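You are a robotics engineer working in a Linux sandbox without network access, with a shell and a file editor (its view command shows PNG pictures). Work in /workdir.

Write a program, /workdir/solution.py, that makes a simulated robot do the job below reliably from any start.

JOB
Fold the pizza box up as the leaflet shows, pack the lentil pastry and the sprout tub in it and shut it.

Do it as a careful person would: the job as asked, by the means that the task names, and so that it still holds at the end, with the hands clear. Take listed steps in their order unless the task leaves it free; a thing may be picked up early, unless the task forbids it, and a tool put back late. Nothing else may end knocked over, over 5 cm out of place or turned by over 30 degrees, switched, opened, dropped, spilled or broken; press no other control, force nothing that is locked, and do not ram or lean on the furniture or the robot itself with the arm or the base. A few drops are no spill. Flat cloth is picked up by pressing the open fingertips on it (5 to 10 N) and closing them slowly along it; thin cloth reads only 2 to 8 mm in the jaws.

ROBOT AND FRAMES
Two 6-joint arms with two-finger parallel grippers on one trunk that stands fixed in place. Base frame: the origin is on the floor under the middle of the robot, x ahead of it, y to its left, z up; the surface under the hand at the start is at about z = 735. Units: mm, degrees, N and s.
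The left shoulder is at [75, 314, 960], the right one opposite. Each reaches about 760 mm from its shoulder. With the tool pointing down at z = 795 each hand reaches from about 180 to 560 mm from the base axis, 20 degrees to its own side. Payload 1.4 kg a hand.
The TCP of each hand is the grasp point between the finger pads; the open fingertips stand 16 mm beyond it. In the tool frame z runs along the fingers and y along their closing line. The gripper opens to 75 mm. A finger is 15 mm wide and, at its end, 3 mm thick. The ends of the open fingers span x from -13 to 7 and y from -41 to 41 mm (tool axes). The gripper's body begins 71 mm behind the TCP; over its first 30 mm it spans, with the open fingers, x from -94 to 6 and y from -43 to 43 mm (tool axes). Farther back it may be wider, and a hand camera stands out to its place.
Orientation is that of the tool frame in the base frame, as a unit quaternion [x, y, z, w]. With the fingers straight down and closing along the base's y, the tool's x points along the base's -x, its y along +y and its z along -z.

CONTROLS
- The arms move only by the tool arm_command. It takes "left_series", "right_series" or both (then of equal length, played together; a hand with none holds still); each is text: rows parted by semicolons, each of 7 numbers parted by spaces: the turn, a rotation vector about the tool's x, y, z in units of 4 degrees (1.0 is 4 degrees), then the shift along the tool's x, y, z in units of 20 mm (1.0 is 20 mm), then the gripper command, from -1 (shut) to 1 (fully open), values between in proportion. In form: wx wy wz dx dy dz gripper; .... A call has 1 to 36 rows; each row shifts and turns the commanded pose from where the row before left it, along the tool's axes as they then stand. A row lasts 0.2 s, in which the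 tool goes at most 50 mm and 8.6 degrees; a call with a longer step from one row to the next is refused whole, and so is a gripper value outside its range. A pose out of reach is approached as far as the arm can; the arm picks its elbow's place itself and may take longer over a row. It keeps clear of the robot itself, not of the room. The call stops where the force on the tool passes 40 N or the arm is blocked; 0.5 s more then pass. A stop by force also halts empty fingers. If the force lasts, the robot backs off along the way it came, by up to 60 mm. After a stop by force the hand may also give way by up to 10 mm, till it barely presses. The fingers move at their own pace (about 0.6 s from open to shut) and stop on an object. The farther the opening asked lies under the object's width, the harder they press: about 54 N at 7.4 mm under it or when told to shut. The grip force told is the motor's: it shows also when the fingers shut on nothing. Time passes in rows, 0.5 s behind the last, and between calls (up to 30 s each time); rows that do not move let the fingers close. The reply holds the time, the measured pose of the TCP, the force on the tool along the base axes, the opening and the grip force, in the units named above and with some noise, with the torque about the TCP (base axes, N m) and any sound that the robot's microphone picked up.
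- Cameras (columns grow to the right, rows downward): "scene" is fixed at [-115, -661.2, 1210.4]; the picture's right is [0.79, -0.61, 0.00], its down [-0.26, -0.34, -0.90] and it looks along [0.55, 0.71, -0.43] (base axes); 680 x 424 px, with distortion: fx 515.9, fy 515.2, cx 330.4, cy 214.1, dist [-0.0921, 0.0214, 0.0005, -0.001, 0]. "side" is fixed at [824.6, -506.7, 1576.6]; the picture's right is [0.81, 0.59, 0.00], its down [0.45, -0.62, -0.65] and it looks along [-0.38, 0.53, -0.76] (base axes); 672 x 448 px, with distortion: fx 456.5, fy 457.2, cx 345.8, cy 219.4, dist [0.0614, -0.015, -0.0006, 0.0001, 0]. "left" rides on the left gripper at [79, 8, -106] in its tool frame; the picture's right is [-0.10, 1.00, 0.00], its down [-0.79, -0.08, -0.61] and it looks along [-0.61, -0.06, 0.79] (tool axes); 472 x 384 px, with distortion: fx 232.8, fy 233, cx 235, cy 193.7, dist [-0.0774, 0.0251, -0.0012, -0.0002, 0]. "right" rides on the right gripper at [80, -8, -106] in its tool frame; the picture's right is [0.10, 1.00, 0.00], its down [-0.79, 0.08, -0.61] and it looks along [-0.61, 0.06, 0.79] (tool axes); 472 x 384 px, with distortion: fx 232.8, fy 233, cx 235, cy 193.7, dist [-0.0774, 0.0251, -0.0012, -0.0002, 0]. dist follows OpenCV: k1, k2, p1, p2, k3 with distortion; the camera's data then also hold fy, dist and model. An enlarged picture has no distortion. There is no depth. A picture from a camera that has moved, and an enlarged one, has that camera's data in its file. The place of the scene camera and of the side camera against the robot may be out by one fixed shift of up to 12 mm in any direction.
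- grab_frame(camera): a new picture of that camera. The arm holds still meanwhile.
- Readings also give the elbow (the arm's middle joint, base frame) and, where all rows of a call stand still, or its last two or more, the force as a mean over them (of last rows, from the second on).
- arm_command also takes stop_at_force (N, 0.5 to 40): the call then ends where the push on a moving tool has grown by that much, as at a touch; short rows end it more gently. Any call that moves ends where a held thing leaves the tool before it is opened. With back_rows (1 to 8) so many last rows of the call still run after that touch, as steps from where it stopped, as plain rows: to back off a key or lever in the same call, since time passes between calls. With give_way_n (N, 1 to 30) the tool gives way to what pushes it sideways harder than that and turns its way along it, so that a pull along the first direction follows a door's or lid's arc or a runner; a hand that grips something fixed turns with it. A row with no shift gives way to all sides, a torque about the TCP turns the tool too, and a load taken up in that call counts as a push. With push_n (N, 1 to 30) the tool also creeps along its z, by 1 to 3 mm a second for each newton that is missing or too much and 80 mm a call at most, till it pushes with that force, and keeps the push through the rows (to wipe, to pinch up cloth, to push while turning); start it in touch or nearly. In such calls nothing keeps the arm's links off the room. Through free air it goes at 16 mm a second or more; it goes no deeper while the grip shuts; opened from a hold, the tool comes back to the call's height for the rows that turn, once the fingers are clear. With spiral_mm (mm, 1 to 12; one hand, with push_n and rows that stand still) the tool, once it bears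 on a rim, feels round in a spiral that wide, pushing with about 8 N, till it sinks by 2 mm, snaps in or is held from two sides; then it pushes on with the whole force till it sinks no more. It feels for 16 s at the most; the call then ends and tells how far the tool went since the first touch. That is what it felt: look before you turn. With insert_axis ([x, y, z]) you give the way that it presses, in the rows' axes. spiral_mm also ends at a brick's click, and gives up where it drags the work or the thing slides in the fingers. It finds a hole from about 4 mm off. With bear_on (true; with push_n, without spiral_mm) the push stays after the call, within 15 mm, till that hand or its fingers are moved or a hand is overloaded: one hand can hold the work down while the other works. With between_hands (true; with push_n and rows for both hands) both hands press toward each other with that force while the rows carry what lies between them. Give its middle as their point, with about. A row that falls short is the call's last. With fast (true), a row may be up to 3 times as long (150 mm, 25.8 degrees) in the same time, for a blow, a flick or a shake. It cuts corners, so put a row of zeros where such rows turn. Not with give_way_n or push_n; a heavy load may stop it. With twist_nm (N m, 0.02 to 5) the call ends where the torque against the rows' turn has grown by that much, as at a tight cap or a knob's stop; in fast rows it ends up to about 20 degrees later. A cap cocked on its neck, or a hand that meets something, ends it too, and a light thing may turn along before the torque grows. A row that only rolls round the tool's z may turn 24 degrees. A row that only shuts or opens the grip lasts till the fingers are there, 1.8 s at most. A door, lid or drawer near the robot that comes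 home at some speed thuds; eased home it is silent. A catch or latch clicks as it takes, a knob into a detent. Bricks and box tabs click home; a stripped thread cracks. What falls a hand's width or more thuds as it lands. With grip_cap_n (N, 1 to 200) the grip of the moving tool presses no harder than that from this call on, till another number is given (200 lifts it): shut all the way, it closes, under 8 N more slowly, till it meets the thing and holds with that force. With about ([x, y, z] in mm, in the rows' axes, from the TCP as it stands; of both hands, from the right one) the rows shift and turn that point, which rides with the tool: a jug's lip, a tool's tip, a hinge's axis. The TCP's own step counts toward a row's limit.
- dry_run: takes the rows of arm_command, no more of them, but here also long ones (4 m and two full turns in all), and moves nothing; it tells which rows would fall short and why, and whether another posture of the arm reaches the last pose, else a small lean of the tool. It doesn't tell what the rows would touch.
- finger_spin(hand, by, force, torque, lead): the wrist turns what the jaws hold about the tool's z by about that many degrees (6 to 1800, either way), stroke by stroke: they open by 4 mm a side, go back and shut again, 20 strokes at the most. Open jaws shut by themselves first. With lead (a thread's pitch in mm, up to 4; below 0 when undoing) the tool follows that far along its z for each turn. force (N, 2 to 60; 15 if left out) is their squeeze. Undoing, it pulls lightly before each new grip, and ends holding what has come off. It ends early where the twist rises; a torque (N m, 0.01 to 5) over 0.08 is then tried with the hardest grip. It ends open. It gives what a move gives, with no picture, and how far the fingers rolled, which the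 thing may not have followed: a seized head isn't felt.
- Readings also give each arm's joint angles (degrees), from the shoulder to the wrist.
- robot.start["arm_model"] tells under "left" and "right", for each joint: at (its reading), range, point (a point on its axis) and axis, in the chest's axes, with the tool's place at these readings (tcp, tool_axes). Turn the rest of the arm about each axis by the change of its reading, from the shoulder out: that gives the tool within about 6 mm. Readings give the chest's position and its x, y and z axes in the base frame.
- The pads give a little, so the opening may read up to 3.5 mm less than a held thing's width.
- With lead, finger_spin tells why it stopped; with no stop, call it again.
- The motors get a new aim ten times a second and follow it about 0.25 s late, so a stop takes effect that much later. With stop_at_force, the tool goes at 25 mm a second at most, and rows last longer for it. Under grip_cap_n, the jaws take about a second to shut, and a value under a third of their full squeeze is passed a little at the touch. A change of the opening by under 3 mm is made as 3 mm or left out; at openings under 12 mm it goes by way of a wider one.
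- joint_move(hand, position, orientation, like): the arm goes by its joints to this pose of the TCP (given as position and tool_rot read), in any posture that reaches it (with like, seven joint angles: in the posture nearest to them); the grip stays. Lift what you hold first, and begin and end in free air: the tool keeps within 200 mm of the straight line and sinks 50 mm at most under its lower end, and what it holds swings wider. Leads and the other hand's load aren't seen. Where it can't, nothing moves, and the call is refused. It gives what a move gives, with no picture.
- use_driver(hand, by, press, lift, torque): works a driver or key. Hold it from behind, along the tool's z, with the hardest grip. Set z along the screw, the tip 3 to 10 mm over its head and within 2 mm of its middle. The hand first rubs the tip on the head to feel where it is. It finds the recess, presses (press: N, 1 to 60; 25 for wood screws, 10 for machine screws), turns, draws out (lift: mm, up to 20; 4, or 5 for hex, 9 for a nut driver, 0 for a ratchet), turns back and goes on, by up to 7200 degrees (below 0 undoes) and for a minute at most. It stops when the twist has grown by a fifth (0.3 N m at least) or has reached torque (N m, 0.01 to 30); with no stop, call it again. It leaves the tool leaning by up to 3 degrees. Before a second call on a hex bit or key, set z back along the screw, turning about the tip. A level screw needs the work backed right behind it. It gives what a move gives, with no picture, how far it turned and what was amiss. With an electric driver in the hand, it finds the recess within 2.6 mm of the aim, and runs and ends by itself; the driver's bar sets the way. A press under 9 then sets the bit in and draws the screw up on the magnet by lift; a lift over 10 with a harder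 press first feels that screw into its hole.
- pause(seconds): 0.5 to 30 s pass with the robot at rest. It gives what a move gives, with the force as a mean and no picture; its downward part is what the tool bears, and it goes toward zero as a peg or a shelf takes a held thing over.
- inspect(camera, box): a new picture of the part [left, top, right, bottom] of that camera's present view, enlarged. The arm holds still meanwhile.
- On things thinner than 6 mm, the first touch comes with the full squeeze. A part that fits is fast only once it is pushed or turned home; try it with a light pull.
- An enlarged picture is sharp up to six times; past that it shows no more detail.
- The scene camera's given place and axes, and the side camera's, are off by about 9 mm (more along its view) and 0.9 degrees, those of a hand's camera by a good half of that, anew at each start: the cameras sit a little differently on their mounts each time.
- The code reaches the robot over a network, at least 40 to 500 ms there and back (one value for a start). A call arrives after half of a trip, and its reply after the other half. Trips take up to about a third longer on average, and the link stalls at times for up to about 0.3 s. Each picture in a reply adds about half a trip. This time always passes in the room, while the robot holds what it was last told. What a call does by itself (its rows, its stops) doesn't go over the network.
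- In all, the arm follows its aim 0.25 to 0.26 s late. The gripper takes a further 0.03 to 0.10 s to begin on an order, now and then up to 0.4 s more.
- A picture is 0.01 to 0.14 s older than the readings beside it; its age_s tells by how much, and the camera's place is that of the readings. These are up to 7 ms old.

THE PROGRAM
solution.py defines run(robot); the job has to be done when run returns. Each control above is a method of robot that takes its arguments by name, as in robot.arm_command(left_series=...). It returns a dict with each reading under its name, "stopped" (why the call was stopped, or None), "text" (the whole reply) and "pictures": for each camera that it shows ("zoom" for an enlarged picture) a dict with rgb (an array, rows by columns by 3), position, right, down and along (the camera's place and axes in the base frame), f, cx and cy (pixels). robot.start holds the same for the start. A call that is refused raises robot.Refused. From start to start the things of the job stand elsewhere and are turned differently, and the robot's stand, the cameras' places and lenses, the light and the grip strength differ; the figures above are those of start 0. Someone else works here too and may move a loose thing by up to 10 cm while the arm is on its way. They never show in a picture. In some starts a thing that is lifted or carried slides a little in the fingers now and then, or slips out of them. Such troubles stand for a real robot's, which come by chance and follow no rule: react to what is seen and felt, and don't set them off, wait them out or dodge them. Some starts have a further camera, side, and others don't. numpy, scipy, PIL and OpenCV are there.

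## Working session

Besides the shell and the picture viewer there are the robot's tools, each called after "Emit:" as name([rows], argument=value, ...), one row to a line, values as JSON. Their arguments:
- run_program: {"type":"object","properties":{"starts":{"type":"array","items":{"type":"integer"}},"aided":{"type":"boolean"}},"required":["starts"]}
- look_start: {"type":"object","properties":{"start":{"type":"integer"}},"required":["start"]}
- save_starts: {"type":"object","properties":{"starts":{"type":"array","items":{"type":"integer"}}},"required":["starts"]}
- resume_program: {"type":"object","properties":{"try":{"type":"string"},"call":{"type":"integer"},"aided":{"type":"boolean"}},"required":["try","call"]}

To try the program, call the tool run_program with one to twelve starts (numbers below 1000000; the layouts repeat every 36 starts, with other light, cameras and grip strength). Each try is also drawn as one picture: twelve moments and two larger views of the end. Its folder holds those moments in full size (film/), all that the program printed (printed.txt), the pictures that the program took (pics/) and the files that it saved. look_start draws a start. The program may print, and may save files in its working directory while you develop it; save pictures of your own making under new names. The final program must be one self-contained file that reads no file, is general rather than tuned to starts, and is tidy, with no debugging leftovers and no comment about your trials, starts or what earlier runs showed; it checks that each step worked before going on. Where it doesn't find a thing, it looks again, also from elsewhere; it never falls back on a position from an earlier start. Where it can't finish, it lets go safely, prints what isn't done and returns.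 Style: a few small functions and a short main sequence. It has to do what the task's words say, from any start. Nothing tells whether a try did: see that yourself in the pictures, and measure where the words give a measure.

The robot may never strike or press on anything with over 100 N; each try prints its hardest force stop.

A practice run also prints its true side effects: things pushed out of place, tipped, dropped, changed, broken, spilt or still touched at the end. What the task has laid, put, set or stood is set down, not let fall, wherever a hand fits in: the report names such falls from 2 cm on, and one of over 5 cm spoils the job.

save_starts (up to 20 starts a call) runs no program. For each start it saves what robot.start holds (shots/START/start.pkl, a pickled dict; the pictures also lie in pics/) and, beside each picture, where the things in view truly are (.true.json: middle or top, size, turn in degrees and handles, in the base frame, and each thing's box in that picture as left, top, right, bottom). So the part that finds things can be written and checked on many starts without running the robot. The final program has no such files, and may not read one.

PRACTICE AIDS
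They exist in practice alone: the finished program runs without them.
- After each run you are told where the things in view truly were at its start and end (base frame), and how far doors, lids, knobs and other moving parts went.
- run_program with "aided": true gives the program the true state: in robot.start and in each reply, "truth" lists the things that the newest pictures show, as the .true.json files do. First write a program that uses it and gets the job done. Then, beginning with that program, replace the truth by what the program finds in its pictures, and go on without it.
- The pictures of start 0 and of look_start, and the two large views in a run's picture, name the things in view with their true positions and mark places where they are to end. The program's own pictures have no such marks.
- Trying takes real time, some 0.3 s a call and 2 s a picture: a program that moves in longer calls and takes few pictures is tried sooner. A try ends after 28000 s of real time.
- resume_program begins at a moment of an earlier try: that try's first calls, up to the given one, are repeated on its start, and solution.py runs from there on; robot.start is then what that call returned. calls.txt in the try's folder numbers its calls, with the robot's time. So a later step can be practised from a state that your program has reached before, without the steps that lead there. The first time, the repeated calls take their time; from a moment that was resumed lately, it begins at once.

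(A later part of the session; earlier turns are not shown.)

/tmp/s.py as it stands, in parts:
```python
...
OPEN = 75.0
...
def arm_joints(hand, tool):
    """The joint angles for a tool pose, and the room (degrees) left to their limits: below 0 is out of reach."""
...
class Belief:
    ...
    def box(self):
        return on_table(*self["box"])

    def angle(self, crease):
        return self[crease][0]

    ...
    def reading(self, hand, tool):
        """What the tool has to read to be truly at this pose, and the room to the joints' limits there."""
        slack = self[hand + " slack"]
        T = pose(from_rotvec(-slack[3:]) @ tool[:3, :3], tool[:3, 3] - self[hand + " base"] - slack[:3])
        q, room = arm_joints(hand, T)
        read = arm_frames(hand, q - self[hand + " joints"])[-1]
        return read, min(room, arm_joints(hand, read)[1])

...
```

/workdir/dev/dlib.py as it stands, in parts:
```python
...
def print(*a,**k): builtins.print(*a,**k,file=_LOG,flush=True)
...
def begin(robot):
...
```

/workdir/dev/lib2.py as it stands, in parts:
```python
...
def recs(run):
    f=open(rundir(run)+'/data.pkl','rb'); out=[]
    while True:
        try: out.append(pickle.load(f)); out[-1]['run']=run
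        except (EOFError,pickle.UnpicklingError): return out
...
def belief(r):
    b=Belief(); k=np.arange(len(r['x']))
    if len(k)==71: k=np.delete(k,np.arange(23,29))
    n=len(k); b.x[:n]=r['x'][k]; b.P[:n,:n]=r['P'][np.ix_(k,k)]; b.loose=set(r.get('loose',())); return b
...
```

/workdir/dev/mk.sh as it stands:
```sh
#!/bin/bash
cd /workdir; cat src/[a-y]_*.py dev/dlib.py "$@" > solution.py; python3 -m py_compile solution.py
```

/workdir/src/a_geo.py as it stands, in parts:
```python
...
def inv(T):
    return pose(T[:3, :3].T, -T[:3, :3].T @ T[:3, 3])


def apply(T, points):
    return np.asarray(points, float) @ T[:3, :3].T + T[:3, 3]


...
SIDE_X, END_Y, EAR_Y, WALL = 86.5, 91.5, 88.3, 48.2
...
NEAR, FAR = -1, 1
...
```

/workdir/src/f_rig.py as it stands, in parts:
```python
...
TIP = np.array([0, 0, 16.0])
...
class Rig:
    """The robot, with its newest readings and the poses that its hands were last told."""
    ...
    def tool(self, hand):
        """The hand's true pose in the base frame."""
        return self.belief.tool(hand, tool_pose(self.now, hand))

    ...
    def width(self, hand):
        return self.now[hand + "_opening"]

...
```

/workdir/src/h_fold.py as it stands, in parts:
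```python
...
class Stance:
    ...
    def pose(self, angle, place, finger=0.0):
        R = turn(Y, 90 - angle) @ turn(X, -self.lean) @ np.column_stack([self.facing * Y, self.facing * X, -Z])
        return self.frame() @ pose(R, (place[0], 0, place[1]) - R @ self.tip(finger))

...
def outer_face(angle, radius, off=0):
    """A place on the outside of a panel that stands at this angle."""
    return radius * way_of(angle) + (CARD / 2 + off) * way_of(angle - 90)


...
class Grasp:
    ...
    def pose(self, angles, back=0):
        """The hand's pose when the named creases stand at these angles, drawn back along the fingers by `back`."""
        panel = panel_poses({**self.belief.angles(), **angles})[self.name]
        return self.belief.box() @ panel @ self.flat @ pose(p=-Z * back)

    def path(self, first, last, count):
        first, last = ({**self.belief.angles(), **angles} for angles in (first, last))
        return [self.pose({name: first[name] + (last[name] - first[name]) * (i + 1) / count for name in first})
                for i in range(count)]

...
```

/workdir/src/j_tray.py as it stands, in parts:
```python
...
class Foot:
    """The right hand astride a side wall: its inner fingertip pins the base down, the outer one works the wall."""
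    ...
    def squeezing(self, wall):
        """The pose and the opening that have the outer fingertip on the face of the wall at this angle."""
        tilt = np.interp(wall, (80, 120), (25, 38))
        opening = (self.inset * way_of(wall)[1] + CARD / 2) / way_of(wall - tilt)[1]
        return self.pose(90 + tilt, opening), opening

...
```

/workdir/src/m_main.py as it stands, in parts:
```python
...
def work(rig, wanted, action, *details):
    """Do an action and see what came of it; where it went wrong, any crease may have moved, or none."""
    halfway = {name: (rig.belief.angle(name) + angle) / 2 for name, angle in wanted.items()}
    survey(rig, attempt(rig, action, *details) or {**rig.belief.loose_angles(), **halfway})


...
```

```bash
cd /workdir; for d in runs/091* runs/092* runs/101*; do grep -A1 ' F [0-9]* N' $d/log.txt | grep -v '^--' | paste - - | sed "s#^#$(basename $d) $(grep '^edge' $d/log.txt|head -1) #; s/; the commanded pose is now the measured one//" | cut -c1-150; done; cat dev/spy.sh; dev/spy.sh 101_start3340 178 192 230
```

```text
091_start2452 edge 252.0   # 181 stopped in row 4 (right hand): F 40 N	raise_wall: the right hand met too much resistance
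091_start2452 edge 252.0   # 230 stopped in row 20 (right hand): F 50 N	raise_wall: the right hand met too much resistance
091_start2452 edge 252.0   # 256 stopped in row 2 (right hand): F 40 N	drag: the left or the right hand met too much resistance
091_start2526 edge 140.0   # 192 stopped in row 5 (right hand): F 40 N	raise_wall: the right hand met too much resistance
092_start2600 edge 252.0   # 55 stopped in row 7 (right hand): F 40 N	drag: the left or the right hand met too much resistance
092_start2637 edge 140.0   # 323 stopped in row 4 (right hand): F 40 N	raise_wall: the right hand met too much resistance
092_start2674 edge 238.0   # 508 stopped in row 2 (left hand): F 44 N	roll_front: the left hand met too much resistance
092_start2711 edge 254.0   # 80 stopped in row 3 (right hand): F 40 N	drag: the left or the right hand met too much resistance
092_start2933 edge 140.0   # 373 stopped in row 5 (right hand): F 40 N	raise_wall: the right hand met too much resistance
101_start3192 edge 256.0   # 244 stopped in row 1 (right hand): F 40 N	raise_wall: the right hand met too much resistance
101_start3340 edge 140.0   # 187 stopped in row 19 (right hand): F 57 N	raise_wall: the right hand met too much resistance
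101_start3340 edge 140.0   # 246 stopped in row 5 (right hand): F 40 N	drag: the left or the right hand met too much resistance
101_start3377 edge 140.0   # 238 stopped in row 1 (right hand): F 40 N	raise_wall: the right hand met too much resistance
101_start3377 edge 140.0   # 700 stopped in row 2 (left hand): F 48 N	move_food: the left hand met too much resistance
101_start3414 edge 246.0   # 50 stopped in row 3 (right hand): F 40 N	drag: the left or the right hand met too much resistance
101_start3414 edge 246.0   # 201 stopped in row 19 (right hand): F 40 N	raise_wall: the right hand met too much resistance
#!/bin/bash
# spy.sh RUN FROM TO
awk -v a=$2 -v b=$3 '$1>=a && $1<=b' /workdir/runs/$1*/spy.txt | sed "s/arm_command//; s/_series//g; s/'//g; s/\[\]$//; s/, /,/g; s/: /:/g; s/the force on the tool passed its limit at/F/" | grep -v inspect | cut -c1-${4:-130}
180 raise_wall -1  {right:1} 282.0 [(r,[356.9,-315.8,989.3],[1.4,-0.5,0.1],74.5)] 
181 raise_wall -1  {right:27} 288.1 [(r,[293.6,-56.0,815.1],[-0.2,-0.1,0.9],74.5)] 
182 raise_wall -1  {right:6} 290.0 [(r,[294.0,-55.7,762.2],[0.1,1.1,1.3],74.5)] 
183 raise_wall -1  {right:1} 291.0 [(r,[294.6,-55.9,760.0],[-0.5,0.7,0.5],74.5)] 
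184 raise_wall -1  {right:3} 292.3 [(r,[293.1,-56.4,752.9],[-4.0,-0.3,16.8],74.2)] 
185 raise_wall -1  {right:1} 293.2 [(r,[292.7,-56.7,751.9],[-3.8,2.7,21.8],74.2)] 
186 raise_wall -1  {right:1} 294.1 [(r,[292.7,-56.6,751.8],[-4.5,0.6,22.9],74.2)] 
187 raise_wall -1  {right:19,grip_cap_n:12} 299.1 [(r,[453.2,16.6,769.8],[-15.3,-4.1,9.9],26.7)] [stopped in row 19 (right hand):F 57 N (the readings are from after the stop); the commanded pose is now the measured one]
188 raise_wall -1  {right:6,grip_cap_n:200} 301.7 [(r,[455.0,5.2,820.6],[-2.2,-0.6,-4.1],46.4)] 
189 raise_wall -1  {right:2} 302.9 [(r,[468.9,11.6,888.3],[-0.8,-0.2,1.5],46.4)] 
190 raise_wall -1  {right:22} 308.0 [(r,[356.9,-313.7,978.7],[2.4,-2.4,0.6],75.1)] 
191 raise_wall -1  {right:1} 308.9 [(r,[357.5,-315.0,991.9],[-1.3,1.1,-1.9],75.1)] 
```

```bash
cd /workdir; cat dev/dlib.py | cut -c1-220 | head -70; cat dev/lib2.py | cut -c1-200 | head -50; ls runs/101_start3340; sed -n 1,200p src/b_kin.py
```

```text
# ---- development helpers
import pickle, builtins, time, base64, zlib
np.set_printoptions(precision=1,suppress=True,linewidth=200)
_LOG=open('log.txt','w')
def print(*a,**k): builtins.print(*a,**k,file=_LOG,flush=True)
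NAMES={'pizza box right side':'near','pizza box left side':'far','pizza box right front ear':'near front ear','pizza box left front ear':'far front ear','pizza box right back ear':'near back ear','pizza box left back ear
SHORT={k:''.join(w[0] for w in k.split()).upper() if ' ' in k else k for k in NAMES.values()}
CALL0=0; FIRST=0; LASTSTEP=9; AID=True
class Spy:
    def __init__(s,robot):
        s.r=robot; s.start=robot.start; s.Refused=robot.Refused; s.n=0; s.npic=0; s.f=open('spy.txt','w'); s.data=open('data.pkl','wb'); s.T={}; s.take(robot.start); s.last={}; s.tag=''
    def take(s,r): s.T.update({t['name']:t for t in r.get('truth') or []})
    def truth(s):
        b=s.T.get('pizza box')
        return b and np.array([b['centre'][0],b['centre'][1],(b['yaw']%360)-180]),{NAMES[k]:t['now'] for k,t in s.T.items() if k in NAMES}
    def __getattr__(s,name):
        def f(**kw):
            s.n+=1; r=getattr(s.r,name)(**kw); s.take(r); s.npic+=name in ('grab_frame','inspect')
            keep=[l for l in r['text'].split('\n') if l and not l.startswith(('chest','left_','right_','t:','left joints','right joints','stops so far'))]
            builtins.print(s.n+CALL0,s.tag,name,{k:(v.count(';')+1 if k.endswith('series') else v) for k,v in kw.items()},r.get('t'),[(h[0],r[h+'_position'],r[h+'_force'],r[h+'_opening']) for h in HANDS if h+'_series' in
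            if name in ('arm_command','pause') and keep: print('  #',s.n+CALL0,' | '.join(keep).replace('the force on the tool passed its limit at','F').replace(' (the readings are from after the stop)','')[:130])
            return r
        return f
def fmt(v): return '['+','.join('%.0f'%x for x in v)+']'
def changes(rig):
    s=rig.robot; box,A=s.truth(); out=[]
    if box is None: return ''
    if np.abs(box-s.last.get('box',0)).max()>=2.5: out.append(fmt(box)); s.last['box']=box
    for k in CREASES:
        if k in A and abs(A[k]-s.last.get(k,0))>=2.5: out.append('%s:%.0f'%(SHORT[k],A[k])); s.last[k]=A[k]
    return ' '.join(out)
def record(rig,kind,views,**more):
    pickle.dump(dict(kind=kind,tag=rig.robot.tag,call=rig.robot.n+CALL0,x=rig.belief.x.copy(),P=rig.belief.P.copy(),loose=set(rig.belief.loose),views=[(v.name,v.npic,v.tools,v.parked) for v in views],truth=rig.robot.trut
def _picture(self,camera,box=None,parked=False,_old=Rig.picture):
    v=_old(self,camera,box,parked); v.npic=self.robot.npic; v.tools={h:tool_pose(self.now,h) for h in HANDS}; self.robot.view=v; return v
Rig.picture=_picture
def _attempt(rig,action,*d,_old=attempt):
    rig.robot.tag=action.__name__+''.join(' %s'%(x.name[-6:] if isinstance(x,Food) else x) for x in d[:1] if action is not drag); tag=rig.robot.tag; r=_old(rig,action,*d); rig.robot.tag=tag; return r
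attempt=_attempt
def _refit(belief,views,expected,_old=refit):
    rig=RIG; record(rig,'survey',views,expected=expected); t0=time.process_time(); q=_old(belief,views,expected); box,A=rig.robot.truth(); t0=time.process_time()-t0
    if box is None: print(rig.robot.tag,'q%.0f'%(q*100),fmt(belief['box']),*['%s:%.0f'%(SHORT[k],belief.angle(k)) for k in expected]); return q
    e=belief['box']-box-rig.__dict__.get('off',0)
    bad=['%s=%.0f'%(SHORT[k],belief.angle(k)) for k,a in A.items() if abs(belief.angle(k)-a)>(5 if k not in('top','inner','flap') and 'ear' not in k else 12)]
    print(rig.robot.tag.replace('raise_','r').replace('fold_',''),changes(rig),*(['q%.0f'%(q*100)] if q<.7 else []),*(['e'+fmt(e)] if np.abs(e*(1,1,2)).max()>4 else []),*bad,*(['%.0fs'%t0] if t0>12 else [])); return q
refit=_refit
def _align(belief,view,radius,_old=align):
    record(RIG,'align',[view],radius=radius); q=_old(belief,view,radius); RIG.robot.qs.append(q); return q
align=_align
def _calibrate(rig,_old=calibrate):
    rig.robot.qs=[]
    try: _old(rig)
    finally:
        box=rig.robot.truth()[0]; rig.off=0*rig.belief['box'] if box is None else rig.belief['box']-box
        print('cal %.0f'%(100*min(rig.robot.qs or [0])),'off',fmt(rig.off),changes(rig))
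_calibrate.__name__='calibrate'; calibrate=_calibrate
def _spot(rig,food,up=0,_old=spot_food):
    q,p=_old(rig,food,up); record(rig,'food',[rig.robot.view],food=food.name,found=p); t=rig.robot.T.get(food.name)
    if q>.4 and t:
        e=p-[*t['centre'][:2],t['yaw']]-rig.off*(1,1,0); e[2]=0 if food is TUB else (e[2]+90)%180-90
        if np.abs(e).max()>15 or q<.58: print(food.name[-6:],'q%.0f'%(q*100),'e'+fmt(e))
    return q,p
spot_food=_spot
def _edge(rig,_old=table_edge):
    e=_old(rig); record(rig,'edge',[rig.robot.view]); print('edge',e); return e
table_edge=_edge
def save(rig,name):
    lens={c:dict(position=v.pose[:3,3],right=v.pose[:3,0],down=v.pose[:3,1],along=v.pose[:3,2],f=v.focal[0],fy=v.focal[1],cx=v.centre[0],cy=v.centre[1],dist=v.dist,size=v.size) for c,v in rig.lenses.items()}
    extra={k:v for k,v in rig.__dict__.items() if k not in ('robot','now','belief','lenses')}
import pickle,re,json,glob,os,numpy as np
from PIL import Image
exec(''.join(open(f).read() for f in sorted(glob.glob('/workdir/src/[a-y]_*.py'))))
np.set_printoptions(precision=1,suppress=True,linewidth=200)
SHORT={k:''.join(w[0] for w in k.split()).upper() if ' ' in k else k for k in CREASES}
def rundir(run): return glob.glob(f'/workdir/runs/{run}*')[0]
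def recs(run):
    f=open(rundir(run)+'/data.pkl','rb'); out=[]
    while True:
        try: out.append(pickle.load(f)); out[-1]['run']=run
        except (EOFError,pickle.UnpicklingError): return out
_P={}
def pics(run):
    if run not in _P: _P[run]=sorted((f for f in glob.glob(rundir(run)+'/pics/*.png') if not os.path.basename(f).startswith('000_')),key=lambda f:int(os.path.basename(f).split('_')[0]))
    return _P[run]
def load(f):
    d=json.load(open(f[:-4]+'.json')); d['rgb']=np.array(Image.open(f).convert('RGB')); return d
def views(r):
    out=[]
    for name,k,tools,*parked in r['views']:
        if name=='side': continue
        f=pics(r['run'])[k-1]; v=View(name,load(f),parked[0] if parked else r['kind']=='survey'); v.tools=tools; v.file=f; out.append(v)
    return out
def belief(r):
    b=Belief(); k=np.arange(len(r['x']))
    if len(k)==71: k=np.delete(k,np.arange(23,29))
    n=len(k); b.x[:n]=r['x'][k]; b.P[:n,:n]=r['P'][np.ix_(k,k)]; b.loose=set(r.get('loose',())); return b
def truthed(r):
    b=belief(r); b.expect('box',r['truth'][0],[.5,.5,.4])
    for k,v in r['truth'][1].items(): b.expect(k,v,.5)
    return b
def sheet(ims,cols,w,out='m.png'):
    ims=[Image.fromarray(np.uint8(np.clip(i,0,255))) for i in ims]
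    ims=[i.resize((int(i.width*min(w/i.width,w*.8/i.height)),int(i.height*min(w/i.width,w*.8/i.height))),Image.LANCZOS) for i in ims]
    rows=[ims[k:k+cols] for k in range(0,len(ims),cols)]; H=[max(i.height for i in r) for r in rows]
    W=Image.new('RGB',(w*cols,sum(H)))
    for j,r in enumerate(rows):
        for k,i in enumerate(r): W.paste(i,(w*k,sum(H[:j])))
    W.save('/workdir/dev/'+out)

def draw(b,v,col=None):
    e=Edges(v,seen_by(b,v),b.angles()); im=np.uint8(np.clip(v.rgb,0,255)).copy(); im=cv2.resize(im,None,fx=2,fy=2); s=e.steps(1.5)[1].max(1)
    for p,q,g in zip(e.uv,s,e.sign): cv2.circle(im,tuple(np.round((p+.25)*2).astype(int)),2,(0,0,255) if np.isnan(q) else (255,0,0) if q<.12 else (0,200,0) if g>0 else (0,255,255),-1)
    return im
def qual(b,v): 
    a=judge(b,[v])(b.angles()); return '%d/%d'%(a.sum(),len(a))
def state(run,key):
    d=pickle.load(open(f'/tmp/st_{run}.pkl','rb'))[key]; b=Belief(); b.__dict__.update(d[0] if isinstance(d,tuple) else d); return (b,d[1]) if isinstance(d,tuple) else b
calls.txt
data.pkl
film
film.png
log.txt
pics
printed.txt
s1.pkl
s2.pkl
saved.txt
solution.py
spy.txt


# ---------------------------------------------------------------- the arms' geometry

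LIMITS = np.array([[-148, 173], [-88, 118], [2, 175], [-88, 88], [2, 178], [-118, 118]], float)
UPPER_ARM, FOREARM, WRIST, TCP = 264.0, np.array([-60.0, 0, 245]), 74.0, np.array([44.0, 0, 166.3])
STIFFNESS = np.array([3500, 6200, 6200, 400, 280, 150])  # N mm per degree
OPEN = 75.0
MOUNT = {"left": pose(turn(Z, 95.6) @ turn(X, -37.74), (79.5, 7.8, -107.4)),
         "right": pose(turn(Z, 84.4) @ turn(X, -37.74), (79.5, -7.8, -105.8))}


def arm_base(hand):
    sign = 1 if hand == "right" else -1
    return sign, np.array([60.0, -300 * sign, 960])


def arm_frames(hand, q):
    """The frames of the six joints and of the tool."""
    sign, base = arm_base(hand)
    links = [pose(turn(Z, sign * q[0]), base), pose(turn(Y, q[1]), 20 * X), pose(turn(Y, q[2]), UPPER_ARM * Z),
             pose(turn(Y, q[3]), FOREARM), pose(turn(X, sign * (q[4] - 90)), WRIST * Z),
             pose(turn(Z, sign * q[5])), pose(p=TCP)]
    for i in range(1, len(links)):
        links[i] = links[i - 1] @ links[i]
    return links


def arm_joints(hand, tool):
    """The joint angles for a tool pose, and the room (degrees) left to their limits: below 0 is out of reach."""
    sign, base = arm_base(hand)
    wrist = apply(tool, -TCP) - base
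    heading = heading_of(wrist)
    R = turn(Z, -heading) @ tool[:3, :3]
    pitch, lean, roll = np.arctan2(R[0, 2], R[2, 2]), -np.arcsin(np.clip(R[1, 2], -1, 1)), np.arctan2(R[1, 0], R[1, 1])
    out, up = np.hypot(*wrist[:2]) - 20 - WRIST * np.sin(pitch), wrist[2] - WRIST * np.cos(pitch)
    fore = np.linalg.norm(FOREARM)
    cosine = (out ** 2 + up ** 2 - UPPER_ARM ** 2 - fore ** 2) / (2 * UPPER_ARM * fore)
    bend = np.arccos(np.clip(cosine, -1, 1))
    shoulder = np.arctan2(out, up) - np.arctan2(fore * np.sin(bend), UPPER_ARM + fore * np.cos(bend))
    elbow = bend + np.arctan2(-FOREARM[0], FOREARM[2])
    q = np.degrees([0, shoulder, elbow, pitch % (2 * np.pi) - shoulder - elbow, sign * lean, sign * roll])
    q += [sign * heading, 0, 0, 0, 90, 0]
    stretch = (0.97 - cosine) * 100
    return q, min((q - LIMITS[:, 0]).min(), (LIMITS[:, 1] - q).min(), stretch)


def tool_pose(reply, hand):
    return pose(Rotation.from_quat(reply[hand + "_tool_rot"]).as_matrix(), reply[hand + "_position"])


def bearing(hand, T, point, force):
    """The pose to tell the soft arm so that it stands at T and pushes with this force at that point of the tool."""
    q = arm_joints(hand, T)[0]
    levers = [apply(arm_frames(hand, q + d * 0.01)[-1], point) - apply(T, point) for d in np.eye(6)]
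    return arm_frames(hand, q + np.degrees(np.dot(levers, force) / 0.01) / STIFFNESS)[-1]
```

```bash
cd /workdir; cat > dev/z1.py <<'E'
import sys; sys.path.insert(0,'/workdir/dev')
from lib2 import *
run,call=sys.argv[1],int(sys.argv[2])
R=[r for r in recs(run) if r['kind']=='survey']
nxt=[r for r in R if r['call']>call][0]; b=belief(nxt)   # state before the next refit = state in force at this call
print(b['box'],b.angle('near'),b.angle('far'),b['right joints'],b['right base'])
rig=Rig.__new__(Rig); rig.belief=b; rig.busy=set(); rig.travel=lambda *a:None
bear_down=lambda *a:float(sys.argv[4]) if len(sys.argv)>4 else 20
import lib2; lib2.bear_down=bear_down
name=sys.argv[3]; angle=b.angle(name); reach=outer_face(angle,WALL)[0]; inset=min(68-reach,57)
f=Foot(rig,name,inset); s=f.stance; print('inset',inset,s.facing,s.along,s.lean)
top=np.interp(inset,(28,57),(135,160))
for T,o in [(f.pose(88,OPEN),75)]+[f.squeezing(a) for a in np.linspace(max(angle,80),top,9)]:
    read,room=b.reading('right',T); print(read[:3,3],arm_joints('right',read)[0],'%.1f'%room,'%.0f'%o)
E
python3 dev/z1.py 101_start3340 187 near; python3 dev/z1.py 101_start3414 201 near;  python3 dev/z1.py 091_start2452 230 near; dev/spy.sh 101_start3414 199 204 200; dev/spy.sh 091_start2452 228 232 200
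```

```text
[375.1 -55.2   0.6] 74.18257418460007 0.007744737012990181 [ 0.7 -0.2  0.7  4.1  2.3 -1.6] [19.9 -1.6 -4.3]
inset 53.51499792491032 1 -20 0
[286.4 -52.1 746.5] [ 50.2  35.6 115.   23.8  85.9 -38.4] 59.3 75
[330.5 -48.8 747.3] [ 40.4  51.8  85.9  52.3  72.4 -54.2] 31.5 66
[337.3 -48.7 744.3] [ 39.4  54.8  81.4  55.9  71.4 -56.3] 27.9 62
[344.1 -48.7 740.5] [ 38.4  58.1  76.5  59.7  70.4 -58.4] 24.2 58
[350.8 -48.7 736. ] [ 37.5  61.6  71.2  63.6  69.5 -60.6] 20.3 54
[357.2 -48.9 730.8] [ 36.6  65.5  65.4  67.7  68.6 -62.8] 16.2 49
[360.5 -48.9 728.2] [ 36.4  66.7  63.6  68.6  68.6 -63.2] 15.3 44
[363.2 -49.  726.2] [ 36.2  67.4  62.6  68.8  68.8 -63.4] 15.1 38
[366.1 -49.  724.1] [ 36.   68.1  61.6  69.   68.9 -63.6] 14.9 32
[369.3 -49.1 721.7] [ 35.8  68.9  60.4  69.3  69.1 -63.7] 14.6 26
[377.  -58.4   0.4] 72.76772621380435 0.009547687293980008 [ 0.3  0.   0.8  3.1  0.6 -2.1] [ 7.1  2.  -2.1]
inset 52.38378187455718 1 -40 0
[301.5 -82.4 747.3] [ 46.   34.  118.   23.1  87.5 -42.5] 56.2 75
[345.5 -79.5 747.8] [ 36.6  51.   87.5  53.   75.1 -57.6] 31.8 65
[352.1 -79.4 744.9] [ 35.7  54.   82.9  56.7  74.2 -59.6] 28.2 61
[358.6 -79.4 741.2] [ 34.8  57.3  77.9  60.4  73.3 -61.6] 24.4 57
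[365.1 -79.4 736.9] [ 34.   60.8  72.6  64.3  72.5 -63.6] 20.5 53
[371.3 -79.5 731.8] [ 33.2  64.7  66.9  68.4  71.8 -65.6] 16.4 48
[374.6 -79.6 729.1] [ 32.9  66.   64.9  69.5  71.8 -66.2] 15.4 43
[377.3 -79.6 727.2] [ 32.8  66.7  63.9  69.7  71.9 -66.3] 15.2 38
[380.  -79.6 725.2] [ 32.6  67.4  62.9  69.9  72.  -66.4] 15.0 32
[383.1 -79.7 723. ] [ 32.5  68.2  61.8  70.2  72.2 -66.6] 14.7 26
[382.5 -60.3   0.2] 72.07481845890149 0.013002338993896655 [ 0.1 -0.   0.9  3.9 -0.5 -1.8] [15.9 -1.6 -3.2]
inset 51.83321101608244 1 -40 0
[301.5 -79.4 748.4] [ 46.8  33.8 118.2  22.3  88.6 -41.8] 55.9 75
[346.  -77.5 747.1] [ 37.2  50.6  88.1  51.9  76.1 -57.2] 32.2 64
[352.5 -77.5 744.1] [ 36.3  53.6  83.6  55.4  75.2 -59.2] 28.7 61
[358.9 -77.6 740.3] [ 35.4  56.8  78.8  59.1  74.3 -61.2] 25.0 57
[365.2 -77.8 735.8] [ 34.6  60.3  73.7  62.9  73.5 -63.2] 21.2 53
[371.2 -78.  730.6] [ 33.8  64.   68.1  66.9  72.7 -65.2] 17.2 48
[374.6 -78.1 727.9] [ 33.5  65.4  66.1  68.   72.7 -65.8] 16.1 43
[377.2 -78.1 726. ] [ 33.4  66.   65.2  68.2  72.8 -65.9] 15.9 37
[379.9 -78.2 724.1] [ 33.2  66.7  64.2  68.4  72.9 -66.1] 15.7 32
[382.9 -78.2 721.9] [ 33.   67.5  63.1  68.6  73.1 -66.2] 15.5 26
199 raise_wall -1  {right:1} 299.6 [(r,[307.4,-86.8,752.8],[-2.2,1.6,21.4],74.9)] 
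200 raise_wall -1  {right:1} 300.5 [(r,[307.2,-86.9,752.3],[-4.5,1.1,23.8],74.7)] 
201 raise_wall -1  {right:19,grip_cap_n:12} 305.2 [(r,[341.4,-94.5,755.5],[-12.1,-6.0,8.4],28.0)] [stopped in row 19 (right hand):F 40 N (the readings are from after the stop); the commanded pose is n
202 raise_wall -1  {right:6,grip_cap_n:200} 307.1 [(r,[373.5,-84.0,772.8],[4.2,3.1,-3.7],48.0)] [right hand out of reach,approached as far as the arm can:row 6 (row 6:joint 4 at its end (1 is at the s
203 raise_wall -1  {right:3} 308.4 [(r,[352.8,-100.5,860.2],[3.3,2.2,-1.5],48.0)] 
204 raise_wall -1  {right:20} 313.0 [(r,[366.4,-325.9,957.2],[-1.9,1.5,-0.2],75.0)] 
228 raise_wall -1  {right:2} 342.1 [(r,[307.7,-82.3,753.9],[-2.0,-0.5,18.5],74.6)] 
229 raise_wall -1  {right:1} 342.9 [(r,[307.8,-82.7,753.2],[-3.3,1.6,23.5],74.5)] 
230 raise_wall -1  {right:20,grip_cap_n:12} 347.8 [(r,[342.0,-90.7,754.9],[-1.0,0.6,7.7],26.5)] [stopped in row 20 (right hand):F 50 N (the readings are from after the stop); the commanded pose is now
231 raise_wall -1  {right:6,grip_cap_n:200} 349.6 [(r,[378.0,-80.0,773.4],[-4.6,-1.6,-2.8],27.0)] [right hand out of reach,approached as far as the arm can:row 6 (row 6:joint 4 at its end (1 is at the
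232 raise_wall -1  {right:3} 350.8 [(r,[354.2,-95.1,862.0],[4.3,2.5,0.3],27.0)] 
```

```bash
cd /workdir; cat > solution.py <<'E'
def run(robot):
    print(robot.start['text'])
E
cat dev/st2.py dev/from.py | cut -c1-250
```

```text
"""st2.py RUN CALL : state after the last survey at or before that call"""
import sys,base64,zlib,os
os.chdir('/workdir/dev'); sys.path.insert(0,'.')
from lib2 import *
run=sys.argv[1]; r=[r for r in recs(run) if r['kind']=='survey' and r['call']<=int(sys.argv[2])][-1]
b=belief(r); V=views(r); q=refit(b,V,r['expected'])
lens={}
for c in ('scene','right','left'):
    d=load(rundir(run)+f'/pics/000_{c}.png'); d['size']=np.array(d.pop('rgb').shape[1::-1]); lens[c]=d
if r['truth'][0] is None: r['truth']=(b['box'],{})
T=dict(r['things']); T['pizza box']=dict(centre=[*r['truth'][0][:2],736],yaw=r['truth'][0][2]+180)
extra=dict(edge=250.,aim=V[0].tools,opening=dict(left=75.,right=75.),top=b.corners()[:,2].max(),clicks=2*int(b.angle('front')>85),off=b['box']-r['truth'][0])
blob=pickle.dumps((b.x,b.P,extra,lens,T,{},b.loose))
open('state.py','w').write(f"STATE={base64.b64encode(zlib.compress(blob))!r}\nCALL0={r['call']}\n"); print(rundir(run),'call',r['call'],r['tag'],'q %.2f'%q)
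FIRST=1; LASTSTEP=1
```

Emit:
resume_program(try="101_start3340", call=187)

```text
start 3340: the program ran to its end; ended at 300 s after 0 calls; force stops 1, the hardest at 57 N; side effects: none; picture: runs/102_start3340/film.png
truly, at the start (base frame, mm): pizza box middle [421.0, -84.0, 736.0], turned -173.0 degrees; lentil pastry middle [318.0, 221.0, 749.0], turned -79.0 degrees; pizza box inside top [421.0, -86.0, 738.0], turned -173.0 degrees; sprout tub middle [486.0, 199.0, 752.0], turned -120.0 degrees; pizza box right side middle [311.0, -97.0, 736.0], turned to 0.0 degrees (shut 90.0, open 0.0); pizza box right front ear middle [297.0, 19.0, 736.0], turned to -0.0 degrees (shut 90.0, open 0.0); pizza box inner wall middle [401.0, 85.0, 736.0], turned to 0.0 degrees (shut 90.0, open 0.0); pizza box wall top middle [404.0, 58.0, 736.0], turned to -0.0 degrees (shut 90.0, open 0.0); pizza box right back ear middle [324.0, -212.0, 736.0], turned to 0.0 degrees (shut 90.0, open 0.0); pizza box front wall middle [407.0, 31.0, 736.0], turned to -0.0 degrees (shut 90.0, open 0.0); pizza box back wall middle [434.0, -199.0, 736.0], turned to -0.0 degrees (shut 90.0, open 0.0); pizza box left front ear middle [517.0, 45.0, 736.0], turned to -0.0 degrees (shut 90.0, open 0.0); pizza box left side middle [530.0, -72.0, 736.0], turned to 0.0 degrees (shut 90.0, open 0.0); pizza box right lid wing middle [347.0, -324.0, 736.0], turned to 0.0 degrees (shut 90.0, open 0.0); pizza box left back ear middle [544.0, -186.0, 736.0], turned to 0.0 degrees (shut 90.0, open 0.0); pizza box lid middle [447.0, -309.0, 736.0], turned to 0.0 degrees (shut 90.0, open 0.0)
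truly, at the end (base frame, mm): pizza box middle [491.0, 17.0, 736.0], turned 171.0 degrees; lentil pastry middle [318.0, 221.0, 749.0], turned -79.0 degrees; pizza box inside top [491.0, 16.0, 738.0], turned 171.0 degrees; sprout tub middle [504.0, 234.0, 752.0], turned -92.0 degrees; pizza box right side middle [428.0, 28.0, 746.0], turned to 155.7 degrees (shut 90.0, open 0.0); pizza box right back ear middle [402.0, -68.0, 769.0], turned to -67.3 degrees (shut 90.0, open 0.0); pizza box back wall middle [473.0, -97.0, 736.0], turned to 0.0 degrees (shut 90.0, open 0.0); pizza box right front ear middle [432.0, 128.0, 771.0], turned to -66.7 degrees (shut 90.0, open 0.0); pizza box front wall middle [510.0, 132.0, 737.0], turned to 0.7 degrees (shut 90.0, open 0.0); pizza box left side middle [601.0, 0.0, 737.0], turned to 0.6 degrees (shut 90.0, open 0.0); pizza box wall top middle [514.0, 159.0, 737.0], turned to 0.1 degrees (shut 90.0, open 0.0); pizza box left back ear middle [582.0, -114.0, 737.0], turned to 0.5 degrees (shut 90.0, open 0.0); pizza box inner wall middle [518.0, 185.0, 737.0], turned to 0.0 degrees (shut 90.0, open 0.0); pizza box left front ear middle [619.0, 116.0, 737.0], turned to 0.4 degrees (shut 90.0, open 0.0); pizza box lid middle [456.0, -206.0, 737.0], turned to -0.0 degrees (shut 90.0, open 0.0); pizza box right lid wing middle [356.0, -193.0, 737.0], turned to 0.3 degrees (shut 90.0, open 0.0)
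truly, parts that move: pizza box right side turns from 90 (shut) to 0 (open) degrees: 0 at the start, 0 to 161.4 on the way, 155.7 at the end; pizza box right front ear turns from 90 (shut) to 0 (open) degrees: -0 at the start, -76.5 to 0.1 on the way, -66.7 at the end; pizza box inner wall turns from 90 (shut) to 0 (open) degrees: 0 at the start, 0 to 0 on the way, 0 at the end; pizza box wall top turns from 90 (shut) to 0 (open) degrees: -0 at the start, -0 to 0.4 on the way, 0.1 at the end; pizza box right back ear turns from 90 (shut) to 0 (open) degrees: 0 at the start, -76.8 to 0.1 on the way, -67.3 at the end; pizza box front wall turns from 90 (shut) to 0 (open) degrees: -0 at the start, -0.1 to 0.9 on the way, 0.7 at the end; pizza box back wall turns from 90 (shut) to 0 (open) degrees: -0 at the start, -0.1 to 0.7 on the way, 0 at the end; pizza box left front ear turns from 90 (shut) to 0 (open) degrees: -0 at the start, -0 to 0.4 on the way, 0.4 at the end
t: 299.1
left_position: [353.9, 187.1, 1002.8]
left_tool_rot: [0.047, 0.889, -0.455, -0.028]
left_force: [0.7, -0.9, 1.4]
left_moment: [0.05, 0.0, -0.02]
left_opening: 75.1
left_grasp_force: 0.0
left_joint angles: [-2.6, 22.1, 0.0, 89.1, 81.3, 36.7, -15.1]
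left_elbow: [179.0, 305.0, 1204.9]
right_position: [453.2, 16.6, 769.9]
right_tool_rot: [-0.636, 0.741, 0.213, 0.026]
right_force: [-14.1, -2.9, 11.1]
right_moment: [2.54, -4.08, -0.31]
right_opening: 26.7
right_grasp_force: 3.7
right_joint angles: [34.2, 80.0, 0.0, 23.2, 76.6, 65.1, -47.1]
right_elbow: [291.9, -143.1, 1005.9]
right joints allow a turn about the tool's z of: [170.0, -60.0]
chest position: [-0.8, -0.3, 960.0]
chest axes: [[1.0, 0.0, 0.001], [0.0, 1.0, 0.0003], [-0.001, -0.0003, 1.0]]
stops so far: 1, the hardest at 57 N
stopped in row 19 (right hand): the force on the tool passed its limit at 57 N (the readings are from after the stop); the commanded pose is now the measured one
```

```bash
cd /workdir; sed -n 70,120p dev/dlib.py | cut -c1-260; python3 dev/st2.py 101_start3340 180; for x in "101_start3192 236 246" "101_start3377 230 240" "092_start2637 318 324" "091_start2526 188 193"; do dev/spy.sh $x 150; echo; done
```

```text
    extra={k:v for k,v in rig.__dict__.items() if k not in ('robot','now','belief','lenses')}
    pickle.dump((rig.belief.x,rig.belief.P,extra,lens,rig.robot.T,rig.robot.last,rig.belief.loose),open(name+'.pkl','wb')); open('saved.txt','a').write(f'SAVED {name} call {rig.robot.n+CALL0}\n')
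def begin(robot):
    global RIG
    spy=Spy(robot)
    if 'STATE' in globals():
        lens=pickle.loads(zlib.decompress(base64.b64decode(STATE)))[3]
        spy.start={**spy.start,'pictures':{c:{**d,'rgb':np.zeros((d['size'][1],d['size'][0],3),np.uint8)} for c,d in lens.items()}}
    RIG=rig=Rig(spy)
    if 'STATE' in globals():
        rig.belief.x,rig.belief.P,extra,lens,rig.robot.T,rig.robot.last,rig.belief.loose=pickle.loads(zlib.decompress(base64.b64decode(STATE))); rig.__dict__.update(extra)
    if globals().get('MOCK'): mocked(rig)
    return rig
def mocked(rig):
    G=globals(); mf={}
    def fb(rig): rig.belief.expect('box',rig.robot.truth()[0],1)
    def rf(belief,views,expected):
        belief.loose.update(expected)
        for k,v in expected.items(): belief.expect(k,v,1)
        return 1
    def sf(rig,food,up=0): t=rig.robot.T[food.name]; return 1,np.array(mf.get(food.name,(*t['centre'][:2],t['yaw'])))
    def move_food(rig,food,place,goal,*a,_old=G['move_food']): _old(rig,food,place,goal,*a); mf[food.name]=goal
    G.update(table_edge=lambda rig:(look_at(rig,370,250),min(314,rig.robot.truth()[0][0]-195))[1],find_box=fb,refit=rf,align=lambda *a:1,find_mount=lambda *a:1,spot_food=sf,move_food=move_food)
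def run(robot):
    rig=begin(robot); t0=time.time()
    try:
        for k,(_,step) in enumerate(STEPS):
            if FIRST<=k<=LASTSTEP:
                if all(attempt(rig,step) is None for _ in range(2)): print('STOPPED'); return
                save(rig,'s%d'%(k+1))
        print('DONE',rig.robot.n,'calls','t',rig.now['t'],'real %.0f'%(time.time()-t0))
    except Exception as e:
        if globals().get('MOCK'): raise
        import traceback; print('FAILED',repr(e),[f.name for f in traceback.extract_tb(e.__traceback__)][1:])
/workdir/runs/101_start3340 call 179 raise_wall -1 q 0.94
237 raise_wall -1  {right:1} 341.1 [(r,[357.9,-315.9,984.5],[-1.8,0.7,-1.0],75.1)] 
238 raise_wall -1  {right:27} 347.2 [(r,[276.2,-61.4,813.9],[-0.5,-0.3,1.4],75.1)] 
239 raise_wall -1  {right:6} 349.0 [(r,[275.3,-61.5,758.5],[1.6,0.1,-0.1],75.1)] 
240 raise_wall -1  {right:3} 350.3 [(r,[273.1,-60.6,751.4],[-2.0,2.7,15.5],74.8)] 
241 raise_wall -1  {right:1} 351.2 [(r,[272.8,-60.5,750.9],[-2.4,0.2,17.8],74.8)] 
242 raise_wall -1  {right:1} 352.0 [(r,[272.9,-61.1,750.2],[-2.3,1.6,25.1],74.8)] 
243 raise_wall -1  {right:4,grip_cap_n:10.5} 353.5 [(r,[279.7,-61.2,750.5],[-1.7,1.5,21.8],59.9)] 
244 raise_wall -1  {right:3} 354.3 [(r,[281.2,-61.7,752.4],[0.3,1.0,3.7],56.2)] [stopped in row 1 (right hand):F 40 N (the readings are from after the
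245 raise_wall -1  {right:6,grip_cap_n:200} 356.2 [(r,[279.4,-62.2,810.5],[0.2,0.5,-1.8],75.1)] 
246 raise_wall -1  {right:2} 357.2 [(r,[280.5,-62.6,861.9],[-1.4,-2.5,-0.6],75.1)] 

232 raise_wall -1  {right:1} 409.4 [(r,[360.3,-321.7,986.5],[-0.2,0.3,-0.5],74.8)] 
233 raise_wall -1  {right:25} 415.3 [(r,[306.9,-90.8,812.9],[-1.0,0.0,2.9],74.8)] 
234 raise_wall -1  {right:6} 417.4 [(r,[306.2,-91.2,756.6],[-0.9,0.4,1.9],74.8)] 
235 raise_wall -1  {right:3} 418.9 [(r,[304.0,-92.5,751.4],[-1.9,1.6,16.4],74.6)] 
236 raise_wall -1  {right:1} 419.9 [(r,[303.7,-93.0,750.9],[-4.0,0.3,24.5],74.6)] 
237 raise_wall -1  {right:1} 421.0 [(r,[303.8,-93.0,750.9],[-4.1,0.5,24.6],74.6)] 
238 raise_wall -1  {right:16,grip_cap_n:12} 422.1 [(r,[305.7,-92.5,752.6],[-1.1,-0.2,4.9],71.6)] [stopped in row 1 (right hand):F 40 N (the readings a
239 raise_wall -1  {right:6,grip_cap_n:200} 424.2 [(r,[303.4,-97.7,810.4],[1.0,1.3,-2.4],74.6)] 
240 raise_wall -1  {right:2} 425.5 [(r,[303.7,-98.4,861.2],[-1.8,-2.0,-1.5],74.6)] 

318 raise_wall 1  {right:1} 540.9 [(r,[480.7,-111.6,811.5],[1.7,0.4,1.1],75.0)] 
319 raise_wall 1  {right:6} 543.0 [(r,[480.8,-112.5,757.4],[2.6,0.3,0.2],75.0)] 
320 raise_wall 1  {right:3} 544.5 [(r,[479.5,-112.3,750.2],[-4.5,-2.6,13.5],75.0)] 
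321 raise_wall 1  {right:2} 545.8 [(r,[479.0,-113.0,749.2],[-2.4,0.0,22.4],74.8)] 
322 raise_wall 1  {right:1} 546.8 [(r,[478.3,-112.2,748.7],[-0.3,0.6,23.8],74.8)] 
323 raise_wall 1  {right:4,grip_cap_n:10.5} 548.7 [(r,[476.0,-113.9,752.1],[-6.3,-3.3,2.9],64.9)] [stopped in row 4 (right hand):F 40 N (the readings 
324 raise_wall 1  {right:6,grip_cap_n:200} 550.8 [(r,[475.6,-114.3,807.3],[-0.2,-0.7,-2.1],75.0)] 

188 raise_wall -1  {right:3} 284.7 [(r,[276.9,-64.8,751.0],[-1.5,-0.2,13.2],75.0)] 
189 raise_wall -1  {right:1} 285.6 [(r,[277.0,-65.1,750.0],[-1.3,2.3,19.5],74.8)] 
190 raise_wall -1  {right:1} 286.4 [(r,[276.8,-65.2,749.6],[-2.7,1.6,24.6],74.8)] 
191 raise_wall -1  {right:4,grip_cap_n:10.5} 287.9 [(r,[280.9,-65.4,750.1],[-3.1,1.1,19.8],64.2)] 
192 raise_wall -1  {right:5} 290.1 [(r,[292.3,-69.0,766.7],[-0.6,0.3,1.3],55.0)] [stopped in row 5 (right hand):F 40 N (the readings are from after th
193 raise_wall -1  {right:6,grip_cap_n:200} 292.1 [(r,[310.4,-67.8,821.3],[0.1,0.5,-2.0],74.8)] 
```

```bash
cd /workdir; cat > dev/z2.py <<'E'

def _play(self,tracks,step=30,_old=Rig.play,**o):
    if o.get('grip_cap_n')==12:
        for k,p in enumerate(tracks['right']):
            _old(self,{'right':[p]},step,**o); n=self.now
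            print(k,'told',arm_joints('right',self.aim['right'])[0],'is',np.array(n['right_joint angles'])[[0,1,3,4,5,6]],'tip',apply(inv(self.belief.box())@self.tool('right'),TIP-Y*self.width('right')/2),'F',n['right_force'],n['right_opening'],round(p[1]))
    else: _old(self,tracks,step,**o)
Rig.play=_play
def run(robot):
    rig=begin(robot)
    work(rig,{'near':80},raise_wall,NEAR)
E
dev/mk.sh dev/state.py dev/z2.py
```

```text
(no output)
```

Emit:
resume_program(try="101_start3340", call=179)

```text
start 3340: the program ran to its end; ended at 316 s after 23 calls; force stops 1, the hardest at 49 N; side effects: none; picture: runs/103_start3340/film.png
truly, at the start (base frame, mm): pizza box middle [421.0, -84.0, 736.0], turned -173.0 degrees; lentil pastry middle [318.0, 221.0, 749.0], turned -79.0 degrees; pizza box inside top [421.0, -86.0, 738.0], turned -173.0 degrees; sprout tub middle [486.0, 199.0, 752.0], turned -120.0 degrees; pizza box right side middle [311.0, -97.0, 736.0], turned to 0.0 degrees (shut 90.0, open 0.0); pizza box right front ear middle [297.0, 19.0, 736.0], turned to -0.0 degrees (shut 90.0, open 0.0); pizza box inner wall middle [401.0, 85.0, 736.0], turned to 0.0 degrees (shut 90.0, open 0.0); pizza box wall top middle [404.0, 58.0, 736.0], turned to -0.0 degrees (shut 90.0, open 0.0); pizza box right back ear middle [324.0, -212.0, 736.0], turned to 0.0 degrees (shut 90.0, open 0.0); pizza box front wall middle [407.0, 31.0, 736.0], turned to -0.0 degrees (shut 90.0, open 0.0); pizza box back wall middle [434.0, -199.0, 736.0], turned to -0.0 degrees (shut 90.0, open 0.0); pizza box left front ear middle [517.0, 45.0, 736.0], turned to -0.0 degrees (shut 90.0, open 0.0); pizza box left side middle [530.0, -72.0, 736.0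], turned to 0.0 degrees (shut 90.0, open 0.0); pizza box right lid wing middle [347.0, -324.0, 736.0], turned to 0.0 degrees (shut 90.0, open 0.0); pizza box left back ear middle [544.0, -186.0, 736.0], turned to 0.0 degrees (shut 90.0, open 0.0); pizza box lid middle [447.0, -309.0, 736.0], turned to 0.0 degrees (shut 90.0, open 0.0)
truly, at the end (base frame, mm): pizza box middle [443.0, -50.0, 736.0], turned 173.0 degrees; lentil pastry middle [318.0, 221.0, 749.0], turned -79.0 degrees; pizza box inside top [442.0, -52.0, 738.0], turned 173.0 degrees; sprout tub middle [486.0, 199.0, 752.0], turned -120.0 degrees; pizza box right lid wing middle [314.0, -265.0, 737.0], turned to 0.2 degrees (shut 90.0, open 0.0); pizza box lid middle [414.0, -275.0, 736.0], turned to 0.0 degrees (shut 90.0, open 0.0); pizza box lid flap middle [401.0, -380.0, 737.0], turned to 0.0 degrees (shut 90.0, open 0.0); pizza box right front ear middle [365.0, 78.0, 760.0], turned to -6.8 degrees (shut 90.0, open 0.0); pizza box right back ear middle [336.0, -153.0, 760.0], turned to -7.0 degrees (shut 90.0, open 0.0); pizza box inner wall middle [464.0, 119.0, 737.0], turned to -0.0 degrees (shut 90.0, open 0.0); pizza box left lid wing middle [514.0, -290.0, 737.0], turned to 0.2 degrees (shut 90.0, open 0.0); pizza box back wall middle [428.0, -165.0, 736.0], turned to -0.0 degrees (shut 90.0, open 0.0); pizza box wall top middle [460.0, 92.0, 737.0], turned to 0.4 degrees (shut 90.0, open 0.0); pizza box front wall middle [457.0, 65.0, 737.0], turned to 0.1 degrees (shut 90.0, open 0.0); pizza box right side middle [354.0, -39.0, 760.0], turned to 82.6 degrees (shut 90.0, open 0.0); pizza box left back ear middle [538.0, -178.0, 737.0], turned to 0.1 degrees (shut 90.0, open 0.0)
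truly, parts that move: pizza box right side turns from 90 (shut) to 0 (open) degrees: 0 at the start, 0 to 144.8 on the way, 82.6 at the end; pizza box right front ear turns from 90 (shut) to 0 (open) degrees: -0 at the start, -21.2 to 0.1 on the way, -6.8 at the end; pizza box inner wall turns from 90 (shut) to 0 (open) degrees: 0 at the start, 0 to 0 on the way, -0 at the end; pizza box wall top turns from 90 (shut) to 0 (open) degrees: -0 at the start, -0 to 0.4 on the way, 0.4 at the end; pizza box right back ear turns from 90 (shut) to 0 (open) degrees: 0 at the start, -21.4 to 0.1 on the way, -7 at the end; pizza box front wall turns from 90 (shut) to 0 (open) degrees: -0 at the start, -0.1 to 0.3 on the way, 0.1 at the end; pizza box back wall turns from 90 (shut) to 0 (open) degrees: -0 at the start, -0.1 to 0.2 on the way, -0 at the end; pizza box left front ear turns from 90 (shut) to 0 (open) degrees: -0 at the start, -0 to 0.2 on the way, 0.2 at the end
```

```bash
cd /workdir; cat runs/103*/log.txt
```

```text
0 told [ 40.3  52.6  86.2  48.5  72.8 -56.2] is [ 40.5  51.4  85.4  58.9  71.7 -52.5] tip [-33.5 -20.9  -1.4] F [-3.1, 0.6, 25.7] 67.0 66
1 told [ 39.3  55.6  81.6  51.6  72.1 -58.6] is [ 39.4  54.4  80.8  63.4  70.3 -54.7] tip [-32.6 -21.   -1.7] F [-1.7, 3.7, 25.5] 62.9 62
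2 told [ 38.3  58.9  76.7  54.9  71.3 -61. ] is [ 38.5  57.6  76.1  67.8  69.1 -56.8] tip [-32.6 -20.9  -2. ] F [-4.6, 0.5, 25.5] 58.6 58
3 told [ 37.4  62.4  71.4  58.2  70.6 -63.4] is [ 37.8  61.1  70.7  72.7  68.1 -58.8] tip [-32.4 -21.6  -2.2] F [-4.0, 1.2, 25.9] 54.2 54
4 told [ 36.5  66.3  65.6  61.8  70.  -65.8] is [ 36.8  65.1  64.7  77.7  66.7 -61.1] tip [-32.1 -21.2  -2.4] F [1.0, 3.8, 26.0] 47.3 49
5 told [ 36.3  67.5  63.8  62.5  70.1 -66.3] is [ 36.5  66.2  63.2  78.7  66.7 -61.6] tip [-32.2 -21.3  -2.6] F [-5.7, 1.9, 26.9] 42.9 44
6 told [ 36.1  68.2  62.8  62.7  70.2 -66.4] is [ 36.3  67.2  61.6  79.6  66.6 -62. ] tip [-31.6 -21.1  -2.6] F [-0.5, 4.7, 25.8] 37.1 38
7 told [ 35.9  68.9  61.8  62.8  70.5 -66.6] is [ 36.2  67.7  61.   79.5  66.7 -61.9] tip [-31.9 -21.3  -3. ] F [-12.3, -3.5, 29.3] 31.9 32
  # 195 stopped in row 1 (right hand): F 49 N; the commanded pose is now the measured one
raise_wall: the right hand met too much resistance
  # 196 right hand out of reach, approached as far as the arm can: row 6 (row 6: joint 4 at its end (1 is at the shoulder); short by 16.0 
rwall -1 [375,-55,1] e[68,1,-8]
```

```bash
cd /workdir; dev/spy.sh 103 193 199 330; ls runs/103*/film; for x in "101_start3414" "091_start2452"; do grep -B2 -A3 'row \(19\|20\) (right' runs/$x/log.txt | cut -c1-150; done
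```

```text
193 raise_wall -1  {right:1,grip_cap_n:12} 303.4 [(r,[331.2,-63.1,752.2],[-0.5,4.7,25.8],37.1)] 
194 raise_wall -1  {right:1,grip_cap_n:12} 304.9 [(r,[332.9,-63.1,750.2],[-12.3,-3.5,29.3],31.9)] 
195 raise_wall -1  {right:1,grip_cap_n:12} 305.9 [(r,[328.0,-61.6,755.5],[-10.4,-5.6,8.0],25.2)] [stopped in row 1 (right hand):F 49 N (the readings are from after the stop); the commanded pose is now the measured one]
196 raise_wall -1  {right:6,grip_cap_n:200} 307.8 [(r,[365.4,-48.6,774.9],[-2.3,-0.5,-2.7],24.9)] [right hand out of reach,approached as far as the arm can:row 6 (row 6:joint 4 at its end (1 is at the shoulder); short by 16.0 mm and 0.0 degrees)]
197 raise_wall -1  {right:3} 309.2 [(r,[343.2,-67.3,866.6],[5.4,3.3,0.1],24.6)] 
198 raise_wall -1  {right:20} 313.9 [(r,[358.8,-320.5,965.2],[2.4,-1.0,0.3],75.1)] 
199 raise_wall -1  {right:1} 314.8 [(r,[356.6,-314.6,991.0],[-0.3,-0.1,-0.8],75.1)] 
00_0s.png
01_18s.png
02_39s.png
03_62s.png
04_79s.png
05_97s.png
06_118s.png
07_140s.png
08_171s.png
09_220s.png
10_267s.png
11_316s.png
raise_wall -1 q98 [376,-58,0] near:42
raise_wall -1 q97 [377,-58,0] near:73 NFE:-0 NBE:-1
  # 201 stopped in row 19 (right hand): F 40 N; the commanded pose is now the measured one
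raise_wall: the right hand met too much resistance
  # 202 right hand out of reach, approached as far as the arm can: row 6 (row 6: joint 4 at its end (1 is at the shoulder); short by 23.0 
raise_wall -1 q96 [441,-48,1] near:77 NFE:-0 NBE:-1
raise_wall -1 q93 [383,-60,0] near:41
raise_wall -1 q92 [383,-60,0] near:72 NFE:-0 NBE:0
  # 230 stopped in row 20 (right hand): F 50 N; the commanded pose is now the measured one
raise_wall: the right hand met too much resistance
  # 231 right hand out of reach, approached as far as the arm can: row 6 (row 6: joint 4 at its end (1 is at the shoulder); short by 19.0 
raise_wall -1 q90 [456,-55,-3] near:77 NFE:-2 NBE:-2
```

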